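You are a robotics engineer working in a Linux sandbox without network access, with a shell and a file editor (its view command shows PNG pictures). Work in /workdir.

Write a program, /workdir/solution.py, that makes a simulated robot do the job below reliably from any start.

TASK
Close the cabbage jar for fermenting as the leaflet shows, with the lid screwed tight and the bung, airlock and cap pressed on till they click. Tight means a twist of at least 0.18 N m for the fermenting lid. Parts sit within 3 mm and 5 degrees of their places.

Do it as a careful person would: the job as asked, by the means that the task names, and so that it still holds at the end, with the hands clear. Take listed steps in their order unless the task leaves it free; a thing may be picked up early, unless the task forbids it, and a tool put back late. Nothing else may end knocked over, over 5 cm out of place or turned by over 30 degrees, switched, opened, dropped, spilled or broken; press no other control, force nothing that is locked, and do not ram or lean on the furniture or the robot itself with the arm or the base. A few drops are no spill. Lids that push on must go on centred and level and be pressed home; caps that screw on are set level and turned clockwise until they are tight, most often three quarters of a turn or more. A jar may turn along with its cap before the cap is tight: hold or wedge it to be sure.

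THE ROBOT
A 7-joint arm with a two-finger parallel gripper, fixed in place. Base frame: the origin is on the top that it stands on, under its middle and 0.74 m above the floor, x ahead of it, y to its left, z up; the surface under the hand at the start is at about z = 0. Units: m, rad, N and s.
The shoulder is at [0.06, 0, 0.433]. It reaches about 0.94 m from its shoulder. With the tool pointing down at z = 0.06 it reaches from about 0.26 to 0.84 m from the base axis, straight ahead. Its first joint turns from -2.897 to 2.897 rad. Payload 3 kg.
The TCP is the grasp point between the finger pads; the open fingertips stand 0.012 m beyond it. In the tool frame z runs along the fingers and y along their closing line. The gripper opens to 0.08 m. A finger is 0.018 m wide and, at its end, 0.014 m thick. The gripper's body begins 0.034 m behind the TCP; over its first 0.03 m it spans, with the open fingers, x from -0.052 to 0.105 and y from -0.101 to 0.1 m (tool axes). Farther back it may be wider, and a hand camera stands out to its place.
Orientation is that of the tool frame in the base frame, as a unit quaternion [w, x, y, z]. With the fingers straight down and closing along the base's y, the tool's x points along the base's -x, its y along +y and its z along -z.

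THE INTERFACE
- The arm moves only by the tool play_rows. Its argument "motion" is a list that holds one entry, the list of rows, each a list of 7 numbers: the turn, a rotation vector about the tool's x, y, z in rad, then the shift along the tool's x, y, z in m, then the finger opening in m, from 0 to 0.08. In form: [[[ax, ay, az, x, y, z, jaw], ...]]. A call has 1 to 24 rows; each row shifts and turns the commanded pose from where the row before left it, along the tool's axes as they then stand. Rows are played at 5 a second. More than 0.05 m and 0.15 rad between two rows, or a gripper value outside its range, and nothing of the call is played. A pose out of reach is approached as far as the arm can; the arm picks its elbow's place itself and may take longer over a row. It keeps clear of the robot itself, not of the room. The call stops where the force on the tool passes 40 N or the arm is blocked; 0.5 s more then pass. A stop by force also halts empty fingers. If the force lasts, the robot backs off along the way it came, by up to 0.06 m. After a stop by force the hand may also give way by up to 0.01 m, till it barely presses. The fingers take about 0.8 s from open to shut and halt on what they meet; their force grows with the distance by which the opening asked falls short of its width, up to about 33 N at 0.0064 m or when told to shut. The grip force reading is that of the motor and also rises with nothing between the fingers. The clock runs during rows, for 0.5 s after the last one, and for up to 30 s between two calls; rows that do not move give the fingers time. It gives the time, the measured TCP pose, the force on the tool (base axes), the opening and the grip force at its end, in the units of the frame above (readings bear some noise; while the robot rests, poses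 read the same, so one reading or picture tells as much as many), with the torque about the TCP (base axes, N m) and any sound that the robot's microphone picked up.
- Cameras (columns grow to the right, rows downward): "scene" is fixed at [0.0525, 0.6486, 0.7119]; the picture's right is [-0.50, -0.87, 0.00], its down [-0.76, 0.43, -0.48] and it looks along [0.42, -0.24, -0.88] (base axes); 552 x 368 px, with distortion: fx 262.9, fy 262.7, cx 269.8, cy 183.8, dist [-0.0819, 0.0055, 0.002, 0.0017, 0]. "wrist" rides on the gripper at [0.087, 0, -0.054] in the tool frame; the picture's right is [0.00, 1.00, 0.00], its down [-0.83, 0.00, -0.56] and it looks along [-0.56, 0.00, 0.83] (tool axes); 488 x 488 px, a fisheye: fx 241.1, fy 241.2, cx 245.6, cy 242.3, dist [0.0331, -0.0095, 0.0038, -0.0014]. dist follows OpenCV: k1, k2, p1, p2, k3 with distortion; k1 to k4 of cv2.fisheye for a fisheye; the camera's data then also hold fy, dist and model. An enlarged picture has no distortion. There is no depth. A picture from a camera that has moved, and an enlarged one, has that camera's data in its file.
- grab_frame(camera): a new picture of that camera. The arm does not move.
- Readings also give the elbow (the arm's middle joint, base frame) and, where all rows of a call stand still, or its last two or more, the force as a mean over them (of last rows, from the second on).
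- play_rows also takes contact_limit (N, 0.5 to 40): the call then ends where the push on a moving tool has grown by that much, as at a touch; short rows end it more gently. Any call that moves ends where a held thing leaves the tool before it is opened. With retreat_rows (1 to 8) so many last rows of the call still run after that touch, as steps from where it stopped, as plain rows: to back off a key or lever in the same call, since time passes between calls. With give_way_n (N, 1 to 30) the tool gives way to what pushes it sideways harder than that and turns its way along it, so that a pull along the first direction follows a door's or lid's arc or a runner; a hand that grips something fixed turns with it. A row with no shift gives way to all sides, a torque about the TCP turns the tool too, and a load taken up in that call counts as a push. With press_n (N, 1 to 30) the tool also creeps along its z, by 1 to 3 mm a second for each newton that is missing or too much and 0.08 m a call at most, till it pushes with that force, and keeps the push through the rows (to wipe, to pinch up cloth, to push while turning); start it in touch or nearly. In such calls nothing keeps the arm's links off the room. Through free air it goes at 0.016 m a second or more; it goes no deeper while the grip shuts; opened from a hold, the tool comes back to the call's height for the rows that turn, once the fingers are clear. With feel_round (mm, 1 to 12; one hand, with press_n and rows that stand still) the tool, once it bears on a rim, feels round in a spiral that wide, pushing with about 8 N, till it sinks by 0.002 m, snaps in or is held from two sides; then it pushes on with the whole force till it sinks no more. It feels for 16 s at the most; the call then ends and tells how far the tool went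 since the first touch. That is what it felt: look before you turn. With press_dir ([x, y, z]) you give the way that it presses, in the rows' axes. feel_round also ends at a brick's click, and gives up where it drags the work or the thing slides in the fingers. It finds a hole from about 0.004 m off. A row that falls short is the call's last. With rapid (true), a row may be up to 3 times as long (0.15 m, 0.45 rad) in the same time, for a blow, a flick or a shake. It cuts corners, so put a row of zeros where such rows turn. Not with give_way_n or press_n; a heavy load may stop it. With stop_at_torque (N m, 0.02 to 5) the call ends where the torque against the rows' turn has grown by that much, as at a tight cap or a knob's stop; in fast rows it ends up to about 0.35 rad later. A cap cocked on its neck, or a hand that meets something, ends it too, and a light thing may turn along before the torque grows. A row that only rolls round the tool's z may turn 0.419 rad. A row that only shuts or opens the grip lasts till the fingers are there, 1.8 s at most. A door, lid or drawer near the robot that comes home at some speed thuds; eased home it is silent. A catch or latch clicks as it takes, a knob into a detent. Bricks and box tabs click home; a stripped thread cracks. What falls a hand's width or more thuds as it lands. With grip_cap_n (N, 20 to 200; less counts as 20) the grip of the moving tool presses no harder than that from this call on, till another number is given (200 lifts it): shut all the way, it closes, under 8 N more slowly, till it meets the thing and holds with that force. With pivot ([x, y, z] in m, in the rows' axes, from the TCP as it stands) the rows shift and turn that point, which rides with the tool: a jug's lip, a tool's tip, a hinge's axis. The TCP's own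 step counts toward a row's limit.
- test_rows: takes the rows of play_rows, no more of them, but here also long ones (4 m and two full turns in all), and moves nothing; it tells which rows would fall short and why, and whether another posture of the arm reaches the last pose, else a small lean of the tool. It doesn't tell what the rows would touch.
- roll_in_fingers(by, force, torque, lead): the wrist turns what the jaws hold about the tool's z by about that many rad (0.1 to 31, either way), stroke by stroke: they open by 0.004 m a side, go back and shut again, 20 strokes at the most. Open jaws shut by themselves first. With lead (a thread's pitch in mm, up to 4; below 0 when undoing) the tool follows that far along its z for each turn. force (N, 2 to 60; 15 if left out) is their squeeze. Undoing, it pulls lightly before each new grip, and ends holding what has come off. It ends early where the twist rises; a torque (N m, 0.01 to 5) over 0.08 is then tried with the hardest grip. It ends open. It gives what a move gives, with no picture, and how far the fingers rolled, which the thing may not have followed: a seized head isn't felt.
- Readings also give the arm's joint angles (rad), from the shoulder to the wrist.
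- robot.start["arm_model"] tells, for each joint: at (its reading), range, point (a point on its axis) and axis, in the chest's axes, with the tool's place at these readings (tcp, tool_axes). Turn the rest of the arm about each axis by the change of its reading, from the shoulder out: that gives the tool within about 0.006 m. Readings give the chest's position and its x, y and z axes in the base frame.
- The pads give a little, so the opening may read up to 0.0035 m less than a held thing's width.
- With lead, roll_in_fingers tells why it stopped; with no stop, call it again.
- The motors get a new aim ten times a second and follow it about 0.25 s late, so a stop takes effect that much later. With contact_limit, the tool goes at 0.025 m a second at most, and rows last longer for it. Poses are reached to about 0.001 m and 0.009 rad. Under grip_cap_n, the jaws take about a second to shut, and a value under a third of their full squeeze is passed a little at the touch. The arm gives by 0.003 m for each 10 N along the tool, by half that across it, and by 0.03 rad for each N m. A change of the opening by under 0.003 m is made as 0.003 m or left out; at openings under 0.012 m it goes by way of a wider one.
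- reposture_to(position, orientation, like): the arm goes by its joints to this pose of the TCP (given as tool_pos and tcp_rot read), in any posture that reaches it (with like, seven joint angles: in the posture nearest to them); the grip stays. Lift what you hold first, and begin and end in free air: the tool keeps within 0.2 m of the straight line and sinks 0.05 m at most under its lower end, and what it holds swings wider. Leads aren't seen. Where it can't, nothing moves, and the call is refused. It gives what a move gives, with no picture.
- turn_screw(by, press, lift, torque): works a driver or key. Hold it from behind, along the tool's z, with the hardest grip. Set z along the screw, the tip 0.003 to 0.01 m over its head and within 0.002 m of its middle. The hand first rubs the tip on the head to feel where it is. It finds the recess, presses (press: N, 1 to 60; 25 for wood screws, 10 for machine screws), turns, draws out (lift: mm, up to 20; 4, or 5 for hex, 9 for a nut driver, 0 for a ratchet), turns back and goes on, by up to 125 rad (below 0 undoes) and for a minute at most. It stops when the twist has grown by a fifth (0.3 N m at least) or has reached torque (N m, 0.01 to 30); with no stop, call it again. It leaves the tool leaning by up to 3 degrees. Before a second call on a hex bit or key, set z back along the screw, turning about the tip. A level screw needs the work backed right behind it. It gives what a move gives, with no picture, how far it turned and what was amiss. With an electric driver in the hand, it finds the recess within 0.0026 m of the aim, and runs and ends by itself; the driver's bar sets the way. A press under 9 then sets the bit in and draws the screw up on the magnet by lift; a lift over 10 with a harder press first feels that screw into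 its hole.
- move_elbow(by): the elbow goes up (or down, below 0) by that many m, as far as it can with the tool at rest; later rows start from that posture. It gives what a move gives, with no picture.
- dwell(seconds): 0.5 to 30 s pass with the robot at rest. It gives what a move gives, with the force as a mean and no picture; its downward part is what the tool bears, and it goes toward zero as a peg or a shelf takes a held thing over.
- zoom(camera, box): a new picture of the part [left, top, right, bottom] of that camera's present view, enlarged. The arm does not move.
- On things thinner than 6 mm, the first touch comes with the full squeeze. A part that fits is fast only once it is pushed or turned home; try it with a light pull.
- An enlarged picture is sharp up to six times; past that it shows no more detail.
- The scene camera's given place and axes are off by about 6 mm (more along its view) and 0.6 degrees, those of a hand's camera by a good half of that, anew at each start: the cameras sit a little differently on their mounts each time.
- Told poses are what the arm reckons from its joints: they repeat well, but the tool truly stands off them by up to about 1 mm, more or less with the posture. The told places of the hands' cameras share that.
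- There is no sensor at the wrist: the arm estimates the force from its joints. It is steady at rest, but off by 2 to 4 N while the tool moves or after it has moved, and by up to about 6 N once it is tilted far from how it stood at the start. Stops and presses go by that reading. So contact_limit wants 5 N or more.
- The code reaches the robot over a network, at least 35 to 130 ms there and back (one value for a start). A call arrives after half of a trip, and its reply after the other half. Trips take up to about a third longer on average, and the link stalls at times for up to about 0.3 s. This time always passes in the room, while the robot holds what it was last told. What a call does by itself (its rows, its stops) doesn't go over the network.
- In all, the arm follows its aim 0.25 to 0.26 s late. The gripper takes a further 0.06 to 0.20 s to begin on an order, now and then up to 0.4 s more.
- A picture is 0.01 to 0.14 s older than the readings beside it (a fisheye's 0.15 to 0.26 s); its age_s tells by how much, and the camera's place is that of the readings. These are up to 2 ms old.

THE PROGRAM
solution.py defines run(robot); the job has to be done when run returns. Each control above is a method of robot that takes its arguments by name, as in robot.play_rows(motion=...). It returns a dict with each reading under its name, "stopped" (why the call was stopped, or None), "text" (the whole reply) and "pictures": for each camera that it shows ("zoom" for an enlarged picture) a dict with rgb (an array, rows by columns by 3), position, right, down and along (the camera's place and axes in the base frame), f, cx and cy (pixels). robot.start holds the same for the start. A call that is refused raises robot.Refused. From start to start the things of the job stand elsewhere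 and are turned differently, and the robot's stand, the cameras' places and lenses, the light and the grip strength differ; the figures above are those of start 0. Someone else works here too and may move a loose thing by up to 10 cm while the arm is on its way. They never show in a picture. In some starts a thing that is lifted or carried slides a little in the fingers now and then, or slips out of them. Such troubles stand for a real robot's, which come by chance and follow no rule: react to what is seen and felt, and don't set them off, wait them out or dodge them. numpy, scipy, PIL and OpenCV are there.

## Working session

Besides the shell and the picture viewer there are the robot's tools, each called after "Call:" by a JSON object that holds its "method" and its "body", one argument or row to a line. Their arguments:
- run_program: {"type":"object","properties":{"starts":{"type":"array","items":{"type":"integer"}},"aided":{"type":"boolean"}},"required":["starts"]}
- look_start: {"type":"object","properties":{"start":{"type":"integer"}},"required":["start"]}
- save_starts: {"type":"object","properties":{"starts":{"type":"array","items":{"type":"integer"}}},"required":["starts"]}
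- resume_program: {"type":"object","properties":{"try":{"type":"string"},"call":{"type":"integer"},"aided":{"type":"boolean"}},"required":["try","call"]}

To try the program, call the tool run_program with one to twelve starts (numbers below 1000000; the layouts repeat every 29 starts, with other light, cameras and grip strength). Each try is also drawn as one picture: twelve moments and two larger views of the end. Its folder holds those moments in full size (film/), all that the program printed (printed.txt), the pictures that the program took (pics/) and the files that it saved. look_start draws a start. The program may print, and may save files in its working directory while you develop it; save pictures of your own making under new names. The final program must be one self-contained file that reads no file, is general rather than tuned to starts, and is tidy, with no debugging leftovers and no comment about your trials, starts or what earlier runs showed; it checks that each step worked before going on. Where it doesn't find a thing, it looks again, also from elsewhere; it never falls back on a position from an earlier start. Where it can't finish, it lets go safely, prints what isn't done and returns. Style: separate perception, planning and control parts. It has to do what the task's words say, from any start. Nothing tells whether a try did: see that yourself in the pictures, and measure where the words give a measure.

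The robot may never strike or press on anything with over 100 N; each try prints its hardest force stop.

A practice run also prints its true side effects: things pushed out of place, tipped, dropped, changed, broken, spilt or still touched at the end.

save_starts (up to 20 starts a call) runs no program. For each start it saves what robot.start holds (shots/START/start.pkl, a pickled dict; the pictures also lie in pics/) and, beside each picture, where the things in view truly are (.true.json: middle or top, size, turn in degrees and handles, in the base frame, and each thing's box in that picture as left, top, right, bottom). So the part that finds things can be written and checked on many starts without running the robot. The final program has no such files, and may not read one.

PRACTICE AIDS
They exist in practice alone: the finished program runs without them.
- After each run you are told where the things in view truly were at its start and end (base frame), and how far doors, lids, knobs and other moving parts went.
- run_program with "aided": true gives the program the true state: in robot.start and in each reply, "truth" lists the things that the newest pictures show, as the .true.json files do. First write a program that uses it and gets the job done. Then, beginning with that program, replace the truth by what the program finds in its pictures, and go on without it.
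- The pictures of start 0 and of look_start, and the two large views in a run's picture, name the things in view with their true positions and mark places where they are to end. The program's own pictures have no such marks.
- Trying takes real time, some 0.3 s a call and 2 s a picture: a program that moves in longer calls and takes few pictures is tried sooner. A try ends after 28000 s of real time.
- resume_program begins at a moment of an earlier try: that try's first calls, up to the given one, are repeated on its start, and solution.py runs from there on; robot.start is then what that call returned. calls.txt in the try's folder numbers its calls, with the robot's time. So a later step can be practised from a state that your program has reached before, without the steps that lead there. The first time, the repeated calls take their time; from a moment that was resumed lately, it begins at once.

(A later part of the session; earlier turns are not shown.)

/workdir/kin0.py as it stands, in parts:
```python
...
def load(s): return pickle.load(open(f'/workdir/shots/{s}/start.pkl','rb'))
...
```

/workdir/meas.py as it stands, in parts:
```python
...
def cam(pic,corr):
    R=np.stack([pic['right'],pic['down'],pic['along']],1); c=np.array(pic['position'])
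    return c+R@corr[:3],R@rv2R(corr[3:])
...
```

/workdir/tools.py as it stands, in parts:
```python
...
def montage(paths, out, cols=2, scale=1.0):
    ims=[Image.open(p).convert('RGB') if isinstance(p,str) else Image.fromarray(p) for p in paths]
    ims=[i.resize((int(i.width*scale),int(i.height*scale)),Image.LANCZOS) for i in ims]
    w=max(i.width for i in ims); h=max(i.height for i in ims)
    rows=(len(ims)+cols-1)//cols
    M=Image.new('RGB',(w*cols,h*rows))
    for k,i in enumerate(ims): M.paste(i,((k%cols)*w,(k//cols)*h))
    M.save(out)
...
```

```bash
cd /workdir; cat kin0.py; echo -----; cat meas.py; echo ----; cat show.py; echo; cat tools.py
```

```text
import pickle,re,numpy as np,json,cv2
from scipy.spatial.transform import Rotation as Rot
def load(s): return pickle.load(open(f'/workdir/shots/{s}/start.pkl','rb'))
def fk(m,q):
    T=np.eye(4)
    for i in range(7):
        R=Rot.from_rotvec(np.array(m['axis'][i])/np.linalg.norm(m['axis'][i])*(q[i]-m['at'][i])).as_matrix(); p=np.array(m['point'][i])
        A=np.eye(4);A[:3,:3]=R;A[:3,3]=p-R@p;T=T@A
    E=np.eye(4);E[:3,:3]=np.array(m['tool_axes']).T;E[:3,3]=m['tcp']
    T=T@E;T[2,3]+=0.433
    return T
def ray(pic,u):
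    K=np.array([[pic['f'],0,pic['cx']],[0,pic.get('fy',pic['f']),pic['cy']],[0,0,1]]);u=np.array(u,float).reshape(-1,1,2)
    if pic.get('model')=='fisheye': x=cv2.fisheye.undistortPoints(u,K,np.array(pic['dist']))
    else: x=cv2.undistortPoints(u,K,np.array(pic.get('dist',np.zeros(5))))
    x=np.c_[x.reshape(-1,2),np.ones(len(u))]
    return np.array(pic['position']),x@np.array([pic['right'],pic['down'],pic['along']])
def onz(pic,u,z):
    c,d=ray(pic,u);return c+d*((z-c[2])/d[:,2])[:,None]
if __name__=='__main__':
    m=load(0)['arm_model']
    for l in open('runs/003_start0/printed.txt'):
        g=re.match(r'go \[(.*?)\] err mm \[(.*?)\].* q \[(.*?)\]',l)
        if g:
            p=np.array(g[1].split(),float)+np.array(g[2].split(),float)/1000;q=np.array(g[3].split(','),float)
            print(np.round((fk(m,q)[:3,3]-p)*1000,1),end=' ')
    print()
    print(np.round(fk(m,np.zeros(7)),4))
    for s in range(15): print(np.round(fk(load(s)['arm_model'],np.zeros(7))[:3,3],4),end=' ')
    pic=json.load(open('runs/005_start0/pics/041_zoom.json'))
    print(); print(onz(pic,(np.array([[990,797],[1238,1071],[1178,680],[1436,895],[1242,1015]])-[717,634])/1.3,0.10))
    for z in (0.07,0.075,0.08): print(onz(pic,(np.array([[978,803],[1213,1072]])-[717,634])/1.3,z))
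def proj(pic,P):
    K=np.array([[pic['f'],0,pic['cx']],[0,pic.get('fy',pic['f']),pic['cy']],[0,0,1]])
    v=(np.array(P,float).reshape(-1,3)-pic['position'])@np.array([pic['right'],pic['down'],pic['along']]).T
    if pic.get('model')=='fisheye': u=cv2.fisheye.projectPoints(v.reshape(-1,1,3),np.zeros(3),np.zeros(3),K,np.array(pic['dist']))[0]
    else: u=cv2.projectPoints(v,np.zeros(3),np.zeros(3),K,np.array(pic.get('dist',np.zeros(5)),float))[0]
    u=u.reshape(-1,2); u[(v[:,2]<0.02)|((np.hypot(v[:,0],v[:,1])>1.7*v[:,2])&(pic.get('model')!='fisheye'))]=np.nan
    return u
def boxpts(lo,hi,n=40):
    import itertools
    C=np.array(list(itertools.product(*zip(lo,hi))));out=[]
    for i in range(8):
        for j in range(i):
            if (C[i]!=C[j]).sum()==1: out.append(np.linspace(C[i],C[j],n))
    return np.concatenate(out)
def dots(img,u,col,s=1,r=1):
    for p in u:
        if np.isfinite(p).all() and abs(p).max()<5000: cv2.circle(img,(int(round((p[0]+.5)*s-.5)),int(round((p[1]+.5)*s-.5))),r,col,-1)
-----
import pickle,numpy as np,cv2,sys
from scipy.spatial.transform import Rotation as Rot
from scipy.optimize import least_squares
from tools import montage
def rv2R(v): return Rot.from_rotvec(v).as_matrix()
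def cam(pic,corr):
    R=np.stack([pic['right'],pic['down'],pic['along']],1); c=np.array(pic['position'])
    return c+R@corr[:3],R@rv2R(corr[3:])
def proj(pic,corr,P):
    c,R=cam(pic,corr); v=(P-c)@R
    return v[:,:2]/v[:,2:]*pic['f']+[pic['cx'],pic['cy']]
def inside(prof):
    img=np.zeros((1600,700),np.uint8); cv2.fillPoly(img,[np.round(np.array([(r*10,z*10+20) for r,z in prof])).astype(np.int32)],1)
    return cv2.erode(img,np.ones((5,5),np.uint8))
def visible(img,P,c):
    d=c-P; d/=np.linalg.norm(d,axis=1)[:,None]; t=np.arange(0.0003,0.11,0.0005)
    Q=P[:,None]+d[:,None]*t[None,:,None]
    r=(np.hypot(Q[...,0],Q[...,1])*1e4).astype(int); z=(Q[...,2]*1e4+20).astype(int)
    return ~img[np.clip(z,0,1599),np.clip(r,0,699)].any(1)
def search(lab,u,n,L):
    s=np.arange(-L-2,L+2.01,0.5); t=np.stack([-n[:,1],n[:,0]],1); acc=0
    for k in (-2,-1,0,1,2):
        q=(u[:,None]+n[:,None]*s[None,:,None]+k*t[:,None]).astype(np.float32)
        acc=acc+cv2.remap(lab,q[...,0],q[...,1],cv2.INTER_LINEAR,borderMode=cv2.BORDER_REPLICATE)/5
    g=np.linalg.norm(acc[:,4:]-acc[:,:-4],axis=2); s=s[2:-2]
    pk=(g[:,1:-1]>=g[:,:-2])&(g[:,1:-1]>=g[:,2:])
    sc=np.minimum(g[:,1:-1],25)*pk*np.exp(-0.5*(s[1:-1]/(0.7*L))**2)
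    i=sc.argmax(1)+1; k=np.arange(len(u)); a,b,c=g[k,i-1],g[k,i],g[k,i+1]
    off=s[i]+0.25*np.clip((a-c)/np.minimum(a-2*b+c,-1e-6),-1,1)
    return off,np.where(sc.max(1)>0,b,0)
ANG=np.linspace(0,2*np.pi,90,endpoint=False)
def circ(r,z): return np.stack([r*np.cos(ANG),r*np.sin(ANG),np.full(len(ANG),z)],1)/1000
if __name__=='__main__':
    S=[s for s in pickle.load(open('runs/006_start13/shots.pkl','rb'))]
    M={'follower disc':([(0,0),(34,0),(34,3.5),(5.5,3.5),(5.5,46),(3.5,49),(0,49)],[1,2,5]),
       'rim seal':([(34,0),(43,0),(43,11),(34,11)],[0,1,2,3]),
       'fermenting lid':([(9,0),(47.5,0),(47.5,24),(21,24),(21,42),(9,42)],[1,2,5]),
       'stoneware weight':([(7,0),(32,0),(32,19),(13.5,19),(13.5,40),(7,40)],[1,2,4,5]),
       'airlock cap':([(0,0),(20,0),(20,14),(19,15),(0,15)],[1,2]),
       'airlock bell':([(0,0),(11.5,0),(11.5,30),(10.5,31),(0,31)],[1,2]),
       'rubber bung':([(5,0),(8.5,0),(8.5,9),(12.5,9),(12.5,21),(6,21),(5,19.5)],[3,4,5])}
    names=list(M); corr=np.zeros(6); pos={}; prof={n:np.array(M[n][0],float) for n in M}
    for s in S:
        if s['tag'] in M:
            s['lab']=cv2.GaussianBlur(cv2.cvtColor(s['pic']['rgb'],cv2.COLOR_RGB2LAB).astype(np.float32),(0,0),0.8)*np.float32([.6,1,1])
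            pos[s['tag']]=np.array([t for t in s['truth'] if t['name']==s['tag']][0]['centre'][:2]+[0.])
    true={n:pos[n].copy() for n in pos}
    for it,L in enumerate([30,30,20,15,10,8,5,4,3,3]):
        obs=[]
        for s in S:
            n=s['tag']
            if n not in M: continue
            img=inside(prof[n]); c,R=cam(s['pic'],corr)
            for k in M[n][1]:
                P=circ(*prof[n][k]); v=visible(img,P,c-pos[n]); u=proj(s['pic'],corr,P+pos[n])
                t=np.roll(u,-1,0)-np.roll(u,1,0); nn=np.stack([t[:,1],-t[:,0]],1)/np.linalg.norm(t,axis=1)[:,None]
                v&=(u>5).all(1)&(u<482).all(1)
                if v.sum()<3: continue
                off,g=search(s['lab'],u[v],nn[v],L); ok=g>3
                idx=np.where(v)[0][ok]; obs.append((s,n,k,idx,nn[idx],u[idx]+nn[idx]*off[ok,None]))
        free=[(n,k) for n in names for k in M[n][1]] if it>=3 else []
        def unpack(x):
            cr=x[:6]; ps={n:np.r_[x[6+3*i:9+3*i]] for i,n in enumerate(names)}; pf={n:prof[n].copy() for n in names}
            for j,(n,k) in enumerate(free): pf[n][k]=x[6+3*len(names)+2*j:][:2]*1000
            return cr,ps,pf
        def res(x,detail=False):
            cr,ps,pf=unpack(x)
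            out=[((proj(s['pic'],cr,circ(*pf[n][k])[idx]+ps[n])-e)*nn).sum(1) for s,n,k,idx,nn,e in obs]
            if detail: return out
            pr=[cr[:3]/0.003,cr[3:]/0.006]+[[ps[n][2]/0.0005] for n in names]
            for n,k in free:
                d=pf[n][k]-M[n][0][k]; known=np.array([M[n][0][k][0]==max(p[0] for p in M[n][0]),M[n][0][k][1] in (0,max(p[1] for p in M[n][0]))])
                pr.append(d/np.where(known,0.05,2))
            return np.concatenate(out+pr)
        x=np.r_[corr,np.concatenate([pos[n] for n in names]),np.ravel([prof[n][k] for n,k in free])/1000]
        r=least_squares(res,x,loss='soft_l1',f_scale=max(0.7,L/6),x_scale=1e-3,max_nfev=12)
        corr,pos,prof=unpack(r.x); print(L,np.round(corr*1000,2),np.median(abs(r.fun)))
    for n in names: print(n,np.round((pos[n]-true[n])*1000,2),[tuple(np.round(prof[n][k],1).tolist()) for k in M[n][1]])
    pickle.dump((corr,pos,prof),open('tmp/meas13.pkl','wb'))
    ims=[]
    for n in names:
        s=[s for s in S if s['tag']==n][1]; im=s['pic']['rgb'].copy()
        for k in M[n][1]:
            P=circ(*prof[n][k]); v=visible(inside(prof[n]),P,cam(s['pic'],corr)[0]-pos[n])
            for p in proj(s['pic'],corr,P+pos[n])[v]: cv2.circle(im,tuple(np.round(p).astype(int).tolist()),1,(255,255,0),-1)
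        ims.append(im)
    ims+=[s['pic']['rgb'] for s in S if s['tag']=='cabbage jar'][1::2]
    montage(ims,'tmp/m1.png',3,1.2)
----
import pickle,sys,glob,cv2,numpy as np
from tools import montage
d=sorted(glob.glob('runs/*'))[-1] if sys.argv[1]=='-' else glob.glob(f'runs/{sys.argv[1]}*')[0]
S=pickle.load(open(d+'/shots.pkl','rb')); ims=[]
for i,s in enumerate(S):
    if sys.argv[4:] and not any(k in s['tag'] for k in sys.argv[4:]): continue
    im=s['pic']['rgb'].copy(); cv2.putText(im,f"{i} {s['tag']}",(4,16),0,0.55,(255,0,255),2); ims.append(im)
montage(ims,'tmp/m1.png',int(sys.argv[2]),float(sys.argv[3]))

import sys, numpy as np
from PIL import Image
def montage(paths, out, cols=2, scale=1.0):
    ims=[Image.open(p).convert('RGB') if isinstance(p,str) else Image.fromarray(p) for p in paths]
    ims=[i.resize((int(i.width*scale),int(i.height*scale)),Image.LANCZOS) for i in ims]
    w=max(i.width for i in ims); h=max(i.height for i in ims)
    rows=(len(ims)+cols-1)//cols
    M=Image.new('RGB',(w*cols,h*rows))
    for k,i in enumerate(ims): M.paste(i,((k%cols)*w,(k//cols)*h))
    M.save(out)
if __name__=='__main__':
    montage(sys.argv[4:],sys.argv[1],int(sys.argv[2]),float(sys.argv[3]))
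```

```bash
cd /workdir; python3 show.py 006 3 1.1 "airlock"; python3 - <<'E'
import pickle
S=pickle.load(open('/workdir/runs/006_start13/shots.pkl','rb'))
print([(i,s['tag']) for i,s in enumerate(S)])
for s in S:
    if s['tag']=='airlock':
        print([t for t in s['truth'] if t['name']=='airlock'], s['pic']['position'])
E
tail -5 runs/012_start13/calls.txt; tail -30 runs/012_start13/printed.txt
```

```text
[(0, ''), (1, 'cabbage jar'), (2, 'cabbage jar'), (3, 'cabbage jar'), (4, 'cabbage jar'), (5, 'follower disc'), (6, 'follower disc'), (7, 'follower disc'), (8, 'follower disc'), (9, 'rim seal'), (10, 'rim seal'), (11, 'rim seal'), (12, 'rim seal'), (13, 'fermenting lid'), (14, 'fermenting lid'), (15, 'fermenting lid'), (16, 'fermenting lid'), (17, 'stoneware weight'), (18, 'stoneware weight'), (19, 'stoneware weight'), (20, 'stoneware weight'), (21, 'airlock'), (22, 'airlock'), (23, 'airlock'), (24, 'airlock'), (25, 'airlock cap'), (26, 'airlock cap'), (27, 'airlock cap'), (28, 'airlock cap'), (29, 'airlock bell'), (30, 'airlock bell'), (31, 'airlock bell'), (32, 'airlock bell'), (33, 'rubber bung'), (34, 'rubber bung'), (35, 'rubber bung'), (36, 'rubber bung')]
[{'name': 'airlock', 'centre': [0.181, -0.357, 0.017], 'size': [0.034, 0.034, 0.079], 'yaw': -150.0, 'tilt': 90, 'foot_top_z': [0.0, 0.034]}] [ 0.1538 -0.2754  0.1541]
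[{'name': 'airlock', 'centre': [0.181, -0.357, 0.017], 'size': [0.034, 0.034, 0.079], 'yaw': -150.0, 'tilt': 90, 'foot_top_z': [0.0, 0.034]}] [ 0.2659 -0.3397  0.1546]
[{'name': 'airlock', 'centre': [0.181, -0.357, 0.017], 'size': [0.034, 0.034, 0.079], 'yaw': -150.0, 'tilt': 90, 'foot_top_z': [0.0, 0.034]}] [ 0.1543 -0.2754  0.1553]
[{'name': 'airlock', 'centre': [0.181, -0.357, 0.017], 'size': [0.034, 0.034, 0.079], 'yaw': -150.0, 'tilt': 90, 'foot_top_z': [0.0, 0.034]}] [ 0.1032 -0.3947  0.1552]
160 213.1 s play_rows
161 214.8 s play_rows
162 216.6 s play_rows
163 218.0 s play_rows
164 218.1 s zoom
go t 180.1 p [0.1259, -0.3638, 0.0603] e [-0.5  0.1  0.3] [ 0.4 -0.   0.2] F [0.1, 1.1, -0.8] T [-0.25, -0.1, -0.11] o 0.0399 0.1  {'mean force': [-0.07, 0.94, -1.1]}
go t 182.2 p [0.1262, -0.3635, 0.0228] e [-0.2  0.4 -0.2] [ 0.4 -0.   0.3] F [0.0, 1.5, -0.7] T [-0.14, 0.0, -0.07] o 0.0399 0.1  
grip t 183.2 p [0.1262, -0.3637, 0.0228] e [-0.2  0.2 -0.2] [ 0.4 -0.   0.3] F [-0.1, 1.6, -0.7] T [-0.14, 0.0, -0.07] o 0.0277 0.1  {'mean force': [-0.12, 1.62, -0.74]}
grip t 184.5 p [0.1262, -0.3636, 0.0228] e [-0.2  0.3 -0.2] [ 0.4 -0.   0.3] F [-0.2, 1.7, -0.7] T [-0.16, -0.01, -0.08] o 0.0251 1.1  {'mean force': [-0.1, 1.66, -0.71]}
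grip t 185.6 p [0.1262, -0.3636, 0.0228] e [-0.2  0.3 -0.2] [ 0.4 -0.   0.3] F [-0.1, 1.6, -0.7] T [-0.16, 0.0, -0.08] o 0.0228 3.4  {'mean force': [-0.1, 1.67, -0.68]}
grip t 186.7 p [0.1262, -0.3637, 0.0228] e [-0.2  0.2 -0.2] [ 0.4 -0.   0.3] F [0.0, 1.7, -0.4] T [-0.16, -0.01, -0.07] o 0.0205 7.2  {'mean force': [-0.08, 1.67, -0.64]}
grip t 187.7 p [0.1262, -0.3636, 0.0228] e [-0.2  0.3 -0.2] [ 0.4 -0.   0.3] F [-0.1, 1.7, -0.8] T [-0.16, -0.01, -0.07] o 0.0304 0.0  {'mean force': [-0.09, 1.64, -0.72]}
grip t 189.0 p [0.1262, -0.3637, 0.0229] e [-0.2  0.2 -0.1] [ 0.4 -0.   0.3] F [-0.2, 1.5, -1.0] T [-0.17, -0.01, -0.06] o 0.0217 4.6 stopped in row 1: the held thing left the tool; the commande {'mean force': [-0.15, 1.57, -0.74]}
go t 198.0 p [0.3602, -0.2547, 0.2153] e [-0.1  0.1  0.3] [-0.3 -0.  -0.2] F [0.5, -0.7, -1.7] T [0.02, -0.03, -0.11] o 0.0217 4.8  {'mean force': [0.72, -0.75, -1.7]}
   TRUTH {'name': 'rubber bung', 'centre': [0.36, -0.255, 0.203], 'size': [0.025, 0.025, 0.021], 'yaw': 91.0, 'tilt': 0, 'foot_top_z': [0.192, 0.213]}
go t 200.2 p [0.3608, -0.255, 0.1858] e [ 0.5 -0.2 15.8] [-0.2  0.1 -0.2] F [-1.4, 0.5, -1.4] T [-0.16, -0.13, -0.08] o 0.0247 11.3 stopped in row 2: the force on the tool changed by as much a 
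   TRUTH {'name': 'rubber bung', 'centre': [0.36, -0.255, 0.175], 'size': [0.025, 0.025, 0.021], 'yaw': 91.0, 'tilt': 0, 'foot_top_z': [0.164, 0.186]}
grip t 201.3 p [0.3608, -0.2549, 0.1857] e [ 0.   0.1 -0.1] [0. 0. 0.] F [-1.1, -0.3, -0.9] T [-0.05, -0.12, -0.09] o 0.0395 0.1  {'mean force': [-1.06, -0.24, -0.95]}
go t 202.7 p [0.3598, -0.2552, 0.2198] e [-0.5 -0.4 -0.2] [0. 0. 0.] F [-0.1, 1.0, -0.8] T [-0.15, 0.01, 0.03] o 0.0395 0.1  {'mean force': [-0.07, 1.34, -0.75]}
   TRUTH {'name': 'rubber bung', 'centre': [0.36, -0.255, 0.173], 'size': [0.025, 0.025, 0.021], 'yaw': 91.0, 'tilt': 0, 'foot_top_z': [0.163, 0.184]}
grip t 204.0 p [0.3598, -0.2553, 0.2198] e [-0.5 -0.5 -0.2] [0. 0. 0.] F [0.0, 1.0, -0.8] T [-0.15, 0.02, 0.03] o 0.0 33.1  {'mean force': [-0.08, 0.99, -0.7]}
go t 205.9 p [0.3598, -0.2548, 0.1962] e [-0.5  0.  16.2] [-0.2  0.1 -0.2] F [-1.0, 0.0, -0.2] T [0.03, -0.1, -0.15] o 0.0 33.3 stopped in row 2: the force on the tool changed by as much a 
press 8 t 207.7 p [0.3598, -0.2549, 0.1961] e [ 0.  -0.1 -0.1] [ 0.1 -0.  -0. ] F [-3.5, 2.1, 9.0] T [0.11, -0.09, -0.15] o 0.0 32.9  {'mean force': [-3.42, 2.05, 8.74]}
press 12 t 209.5 p [0.3598, -0.2549, 0.1961] e [0. 0. 0.] [0. 0. 0.] F [-3.6, 1.9, 9.0] T [0.11, -0.08, -0.17] o 0.0 32.8  {'mean force': [-4.35, 2.91, 11.85]}
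press 16 t 211.3 p [0.3599, -0.255, 0.1961] e [ 0.1 -0.1  0. ] [ 0.1 -0.  -0. ] F [-6.3, 4.8, 19.5] T [0.12, -0.04, -0.14] o 0.0 33.6  {'mean force': [-5.69, 4.23, 16.92]}
press 20 t 213.1 p [0.3599, -0.255, 0.1961] e [0. 0. 0.] [0. 0. 0.] F [-6.3, 4.9, 19.2] T [0.13, -0.06, -0.16] o 0.0 33.0  {'mean force': [-6.4, 5.03, 19.89]}
press 25 t 214.8 p [0.36, -0.255, 0.1961] e [0.1 0.  0. ] [0. 0. 0.] F [-7.4, 6.1, 24.3] T [0.14, -0.03, -0.16] o 0.0 33.6  {'mean force': [-7.56, 6.25, 24.74]}
press 30 t 216.6 p [0.36, -0.2551, 0.1961] e [ 0.  -0.1  0. ] [0. 0. 0.] F [-8.8, 7.5, 29.6] T [0.13, 0.0, -0.15] o 0.0 33.4  {'mean force': [-8.76, 7.52, 29.98]}
go t 218.0 p [0.3604, -0.2543, 0.2233] e [ 0.1  0.5 -6.7] [0. 0. 0.] F [0.4, 1.0, -2.6] T [-0.19, 0.07, -0.17] o 0.0 33.5  {'mean force': [0.39, 0.99, -2.57]}
   TRUTH {'name': 'rubber bung', 'centre': [0.36, -0.255, 0.173], 'size': [0.025, 0.025, 0.021], 'yaw': 91.0, 'tilt': 0, 'foot_top_z': [0.163, 0.184]}
```

View /workdir/tmp/m1.png

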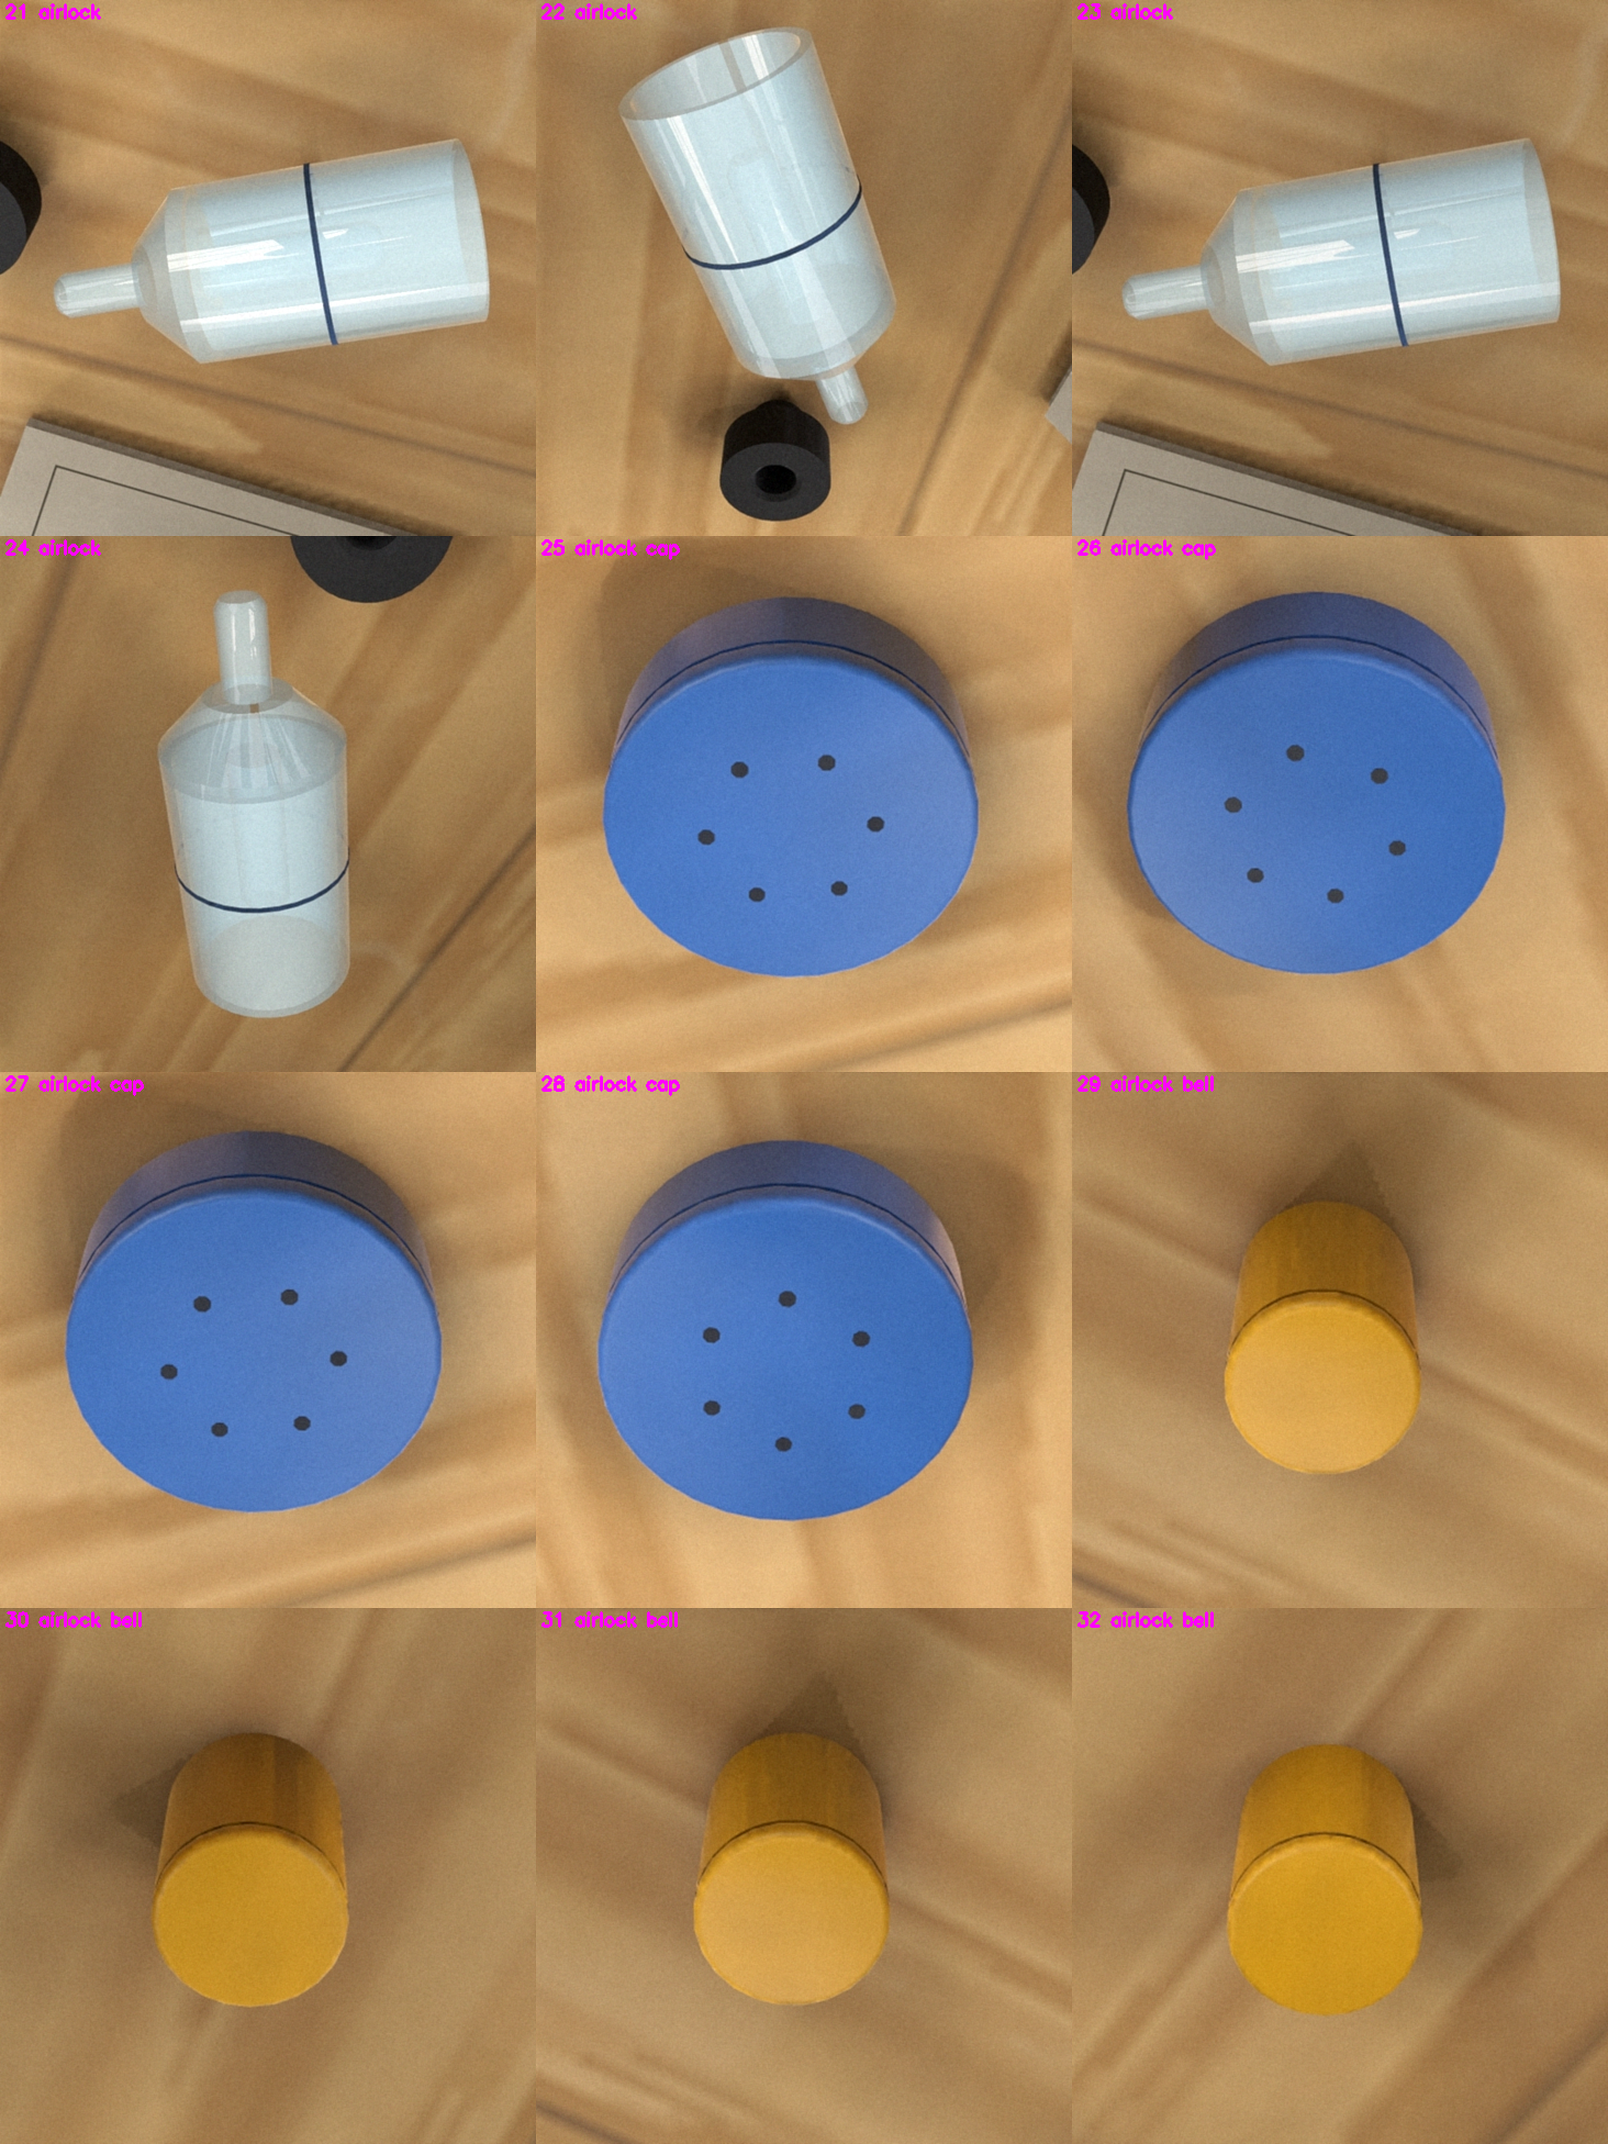

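```bash
cd /workdir; cat > meas3.py <<'E'
import pickle,numpy as np,cv2
from meas import *
S=pickle.load(open('runs/006_start13/shots.pkl','rb'))
corr,_,_=pickle.load(open('tmp/meas13.pkl','rb'))
yaw=np.radians(-150); c0=np.array([0.181,-0.357,0.017])
ims=[]
for i in (21,):
    s=S[i]; c,R=cam(s['pic'],corr)
    # back-project some clicked points on plane z=0.017
    for nm,u in dict(tip=(55,297),stem0a=(133,267),stem0b=(138,309),conea=(170,190),coneb=(203,363),ringa=(305,164),ringb=(334,344),topa=(458,139),topb=(487,320),st1a=(62,276),st1b=(68,318),c0a=(135,255),c0b=(146,320)).items():
        u=np.array(u)/1.1; d=R@np.r_[(u-[s['pic']['cx'],s['pic']['cy']])/s['pic']['f'],1]
        p=c+d*(0.017-c[2])/d[2]; print(nm,np.round((p-c0)*1000,1))
E
python3 meas3.py; python3 - <<'E'
import json,glob
for s in range(15):
    for f in glob.glob(f'/workdir/shots/{s}/pics/*.true.json'):
        d=json.load(open(f))
        t=[t for t in (d if isinstance(d,list) else d.get('things',d.get('truth',[]))) if t['name']=='airlock']
        if t: print(s,t[0]); break
E
```

```text
tip [-33.6 -23.2  -0. ]
stem0a [-21.6 -10.5  -0. ]
stem0b [-17.7 -19.5  -0. ]
conea [-20.5   7.7  -0. ]
coneb [ -1.1 -27.1  -0. ]
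ringa [-0.3 22.  -0. ]
ringb [ 21.6 -11.9  -0. ]
topa [22.1 36.7 -0. ]
topb [47.1  5.6 -0. ]
st1a [-33.6 -17.9  -0. ]
st1b [-29.9 -27.1  -0. ]
c0a [-22.1  -7.8  -0. ]
c0b [-15.4 -21.4  -0. ]
0 {'name': 'airlock', 'centre': [0.394, 0.377, 0.017], 'size': [0.034, 0.034, 0.079], 'yaw': 112.0, 'tilt': 90, 'foot_top_z': [0.0, 0.034], 'box': [210, 139, 257, 168]}
1 {'name': 'airlock', 'centre': [0.37, 0.134, 0.017], 'size': [0.034, 0.034, 0.079], 'yaw': -107.0, 'tilt': 90, 'foot_top_z': [-0.003, 0.037], 'box': [103, 86, 135, 142]}
2 {'name': 'airlock', 'centre': [0.449, -0.117, 0.017], 'size': [0.034, 0.034, 0.079], 'yaw': 62.0, 'tilt': 90, 'foot_top_z': [0.0, 0.034], 'box': [182, 109, 233, 145]}
3 {'name': 'airlock', 'centre': [0.409, -0.021, 0.017], 'size': [0.034, 0.034, 0.079], 'yaw': -139.0, 'tilt': 90, 'foot_top_z': [0.0, 0.034], 'box': [124, 112, 170, 156]}
4 {'name': 'airlock', 'centre': [0.248, 0.08, 0.017], 'size': [0.034, 0.034, 0.079], 'yaw': -173.0, 'tilt': 90, 'foot_top_z': [0.0, 0.034], 'box': [88, 239, 112, 274]}
5 {'name': 'airlock', 'centre': [0.03, -0.218, 0.017], 'size': [0.034, 0.034, 0.079], 'yaw': -21.0, 'tilt': 90, 'foot_top_z': [0.0, 0.034], 'box': [358, 100, 399, 150]}
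6 {'name': 'airlock', 'centre': [0.431, -0.149, 0.017], 'size': [0.034, 0.034, 0.079], 'yaw': 141.0, 'tilt': 90, 'foot_top_z': [0.0, 0.034], 'box': [236, 121, 281, 167]}
7 {'name': 'airlock', 'centre': [0.258, 0.083, 0.017], 'size': [0.034, 0.034, 0.079], 'yaw': -151.0, 'tilt': 90, 'foot_top_z': [0.0, 0.034], 'box': [57, 24, 122, 90]}
8 {'name': 'airlock', 'centre': [0.329, 0.078, 0.017], 'size': [0.034, 0.034, 0.079], 'yaw': -47.0, 'tilt': 90, 'foot_top_z': [0.0, 0.034], 'box': [260, 32, 311, 75]}
9 {'name': 'airlock', 'centre': [0.277, -0.277, 0.017], 'size': [0.034, 0.034, 0.079], 'yaw': -50.0, 'tilt': 90, 'foot_top_z': [0.0, 0.034], 'box': [-22, 195, -8, 221]}
10 {'name': 'airlock', 'centre': [0.139, -0.254, 0.017], 'size': [0.034, 0.034, 0.079], 'yaw': -41.0, 'tilt': 90, 'foot_top_z': [0.0, 0.034]}
11 {'name': 'airlock', 'centre': [0.391, -0.195, 0.017], 'size': [0.034, 0.034, 0.079], 'yaw': 26.0, 'tilt': 90, 'foot_top_z': [0.0, 0.034], 'box': [52, 91, 99, 146]}
12 {'name': 'airlock', 'centre': [0.398, -0.05, 0.017], 'size': [0.034, 0.034, 0.079], 'yaw': 146.0, 'tilt': 90, 'foot_top_z': [0.0, 0.034], 'box': [147, 81, 184, 130]}
13 {'name': 'airlock', 'centre': [0.181, -0.357, 0.017], 'size': [0.034, 0.034, 0.079], 'yaw': -150.0, 'tilt': 90, 'foot_top_z': [0.0, 0.034]}
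14 {'name': 'airlock', 'centre': [0.262, 0.031, 0.017], 'size': [0.034, 0.034, 0.079], 'yaw': 57.0, 'tilt': 90, 'foot_top_z': [0.0, 0.034], 'box': [18, 123, 64, 169]}
```

```bash
cd /workdir; python3 - <<'E'
import json,glob,cv2,numpy as np
import matplotlib
print(matplotlib.__version__)
E
cat > top.py <<'E'
import json,glob,cv2,numpy as np,sys
from tools import montage
def truth(s):
    T={}
    for f in glob.glob(f'/workdir/shots/{s}/pics/*.true.json'):
        d=json.load(open(f))
        for t in (d if isinstance(d,list) else d.get('things',d.get('truth',[]))): T[t['name']]=t
    return T
def draw(T,title):
    k=330; im=np.full((560,520,3),255,np.uint8)
    P=lambda p:(int(260-p[1]*k),int(340-p[0]*k))
    cv2.rectangle(im,P((-0.195,-0.125)),P((0.143,0.22)),(150,150,150),-1)
    for r in (0.2,0.4,0.6,0.78): cv2.circle(im,P((0.06,0)),int(r*k),(220,220,220),1)
    col={'follower disc':(180,180,180),'stoneware weight':(90,110,140),'rim seal':(255,0,0),'fermenting lid':(0,160,0),'rubber bung':(0,0,0),'airlock':(0,200,220),'airlock bell':(255,160,0),'airlock cap':(0,0,255)}
    for n,t in T.items():
        c=np.array(t.get('centre',t.get('top'))[:2]); y=np.radians(t.get('yaw',0)); sz=t['size']
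        if n=='airlock':
            cv2.arrowedLine(im,P(c-0.04*np.array([np.cos(y),np.sin(y)])),P(c+0.04*np.array([np.cos(y),np.sin(y)])),col[n],4,tipLength=0.4)
        elif n in col: cv2.circle(im,P(c),int(sz[0]/2*k),col[n],-1)
        elif n in('green cabbage','kraut mixing bowl'): cv2.circle(im,P(c),int(sz[0]/2*k),(100,100,0),1)
        else:
            if n=='cabbage jar': sz=[.14,.14]
            R=np.array([[np.cos(y),-np.sin(y)],[np.sin(y),np.cos(y)]])
            cv2.polylines(im,[np.array([P(c+R@(np.array(d)*sz[:2]/2)) for d in((1,1),(1,-1),(-1,-1),(-1,1))])],True,(200,0,200) if n=='leaflet' else (120,70,0),2 if n in('leaflet','cabbage jar') else 1)
    cv2.putText(im,title,(5,20),0,0.7,(0,0,0),2)
    return im
if __name__=='__main__':
    montage([draw(truth(s),str(s)) for s in range(15)],'tmp/m1.png',4,0.95)
    for n,t in truth(13).items(): print(t)
E
python3 top.py
```

```text
{'name': 'follower disc', 'centre': [0.487, -0.353, 0.025], 'size': [0.068, 0.068, 0.049], 'yaw': -88.0, 'tilt': 0, 'foot_top_z': [0.0, 0.049], 'box': [348, 255, 374, 281]}
{'name': 'stoneware weight', 'centre': [0.778, -0.138, 0.02], 'size': [0.064, 0.064, 0.04], 'yaw': -135.0, 'tilt': 0, 'foot_top_z': [0.0, 0.04], 'box': [417, 185, 440, 204]}
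{'name': 'rim seal', 'centre': [0.526, -0.121, 0.006], 'size': [0.086, 0.086, 0.011], 'yaw': 115.0, 'tilt': 0, 'foot_top_z': [0.0, 0.011], 'box': [337, 186, 365, 209]}
{'name': 'airlock bell', 'centre': [0.191, -0.236, 0.016], 'size': [0.023, 0.023, 0.031], 'yaw': 126.0, 'tilt': 0, 'foot_top_z': [0.0, 0.031], 'box': [242, 231, 251, 244]}
{'name': 'fermenting lid', 'centre': [0.65, -0.352, 0.021], 'size': [0.095, 0.095, 0.042], 'yaw': 87.0, 'tilt': 0, 'foot_top_z': [0.0, 0.042], 'box': [400, 241, 440, 278]}
{'name': 'rubber bung', 'centre': [0.126, -0.364, 0.011], 'size': [0.025, 0.025, 0.021], 'yaw': -21.0, 'tilt': 0, 'foot_top_z': [0.0, 0.021], 'box': [218, 278, 228, 289]}
{'name': 'airlock', 'centre': [0.181, -0.357, 0.017], 'size': [0.034, 0.034, 0.079], 'yaw': -150.0, 'tilt': 90, 'foot_top_z': [0.0, 0.034], 'box': [231, 264, 261, 289]}
{'name': 'airlock cap', 'centre': [-0.069, -0.36, 0.008], 'size': [0.04, 0.04, 0.015], 'yaw': 46.0, 'tilt': 0, 'foot_top_z': [0.0, 0.015], 'box': [138, 281, 156, 299]}Traceback (most recent call last):
  File "<stdin>", line 2, in <module>
ModuleNotFoundError: No module named 'matplotlib'
```

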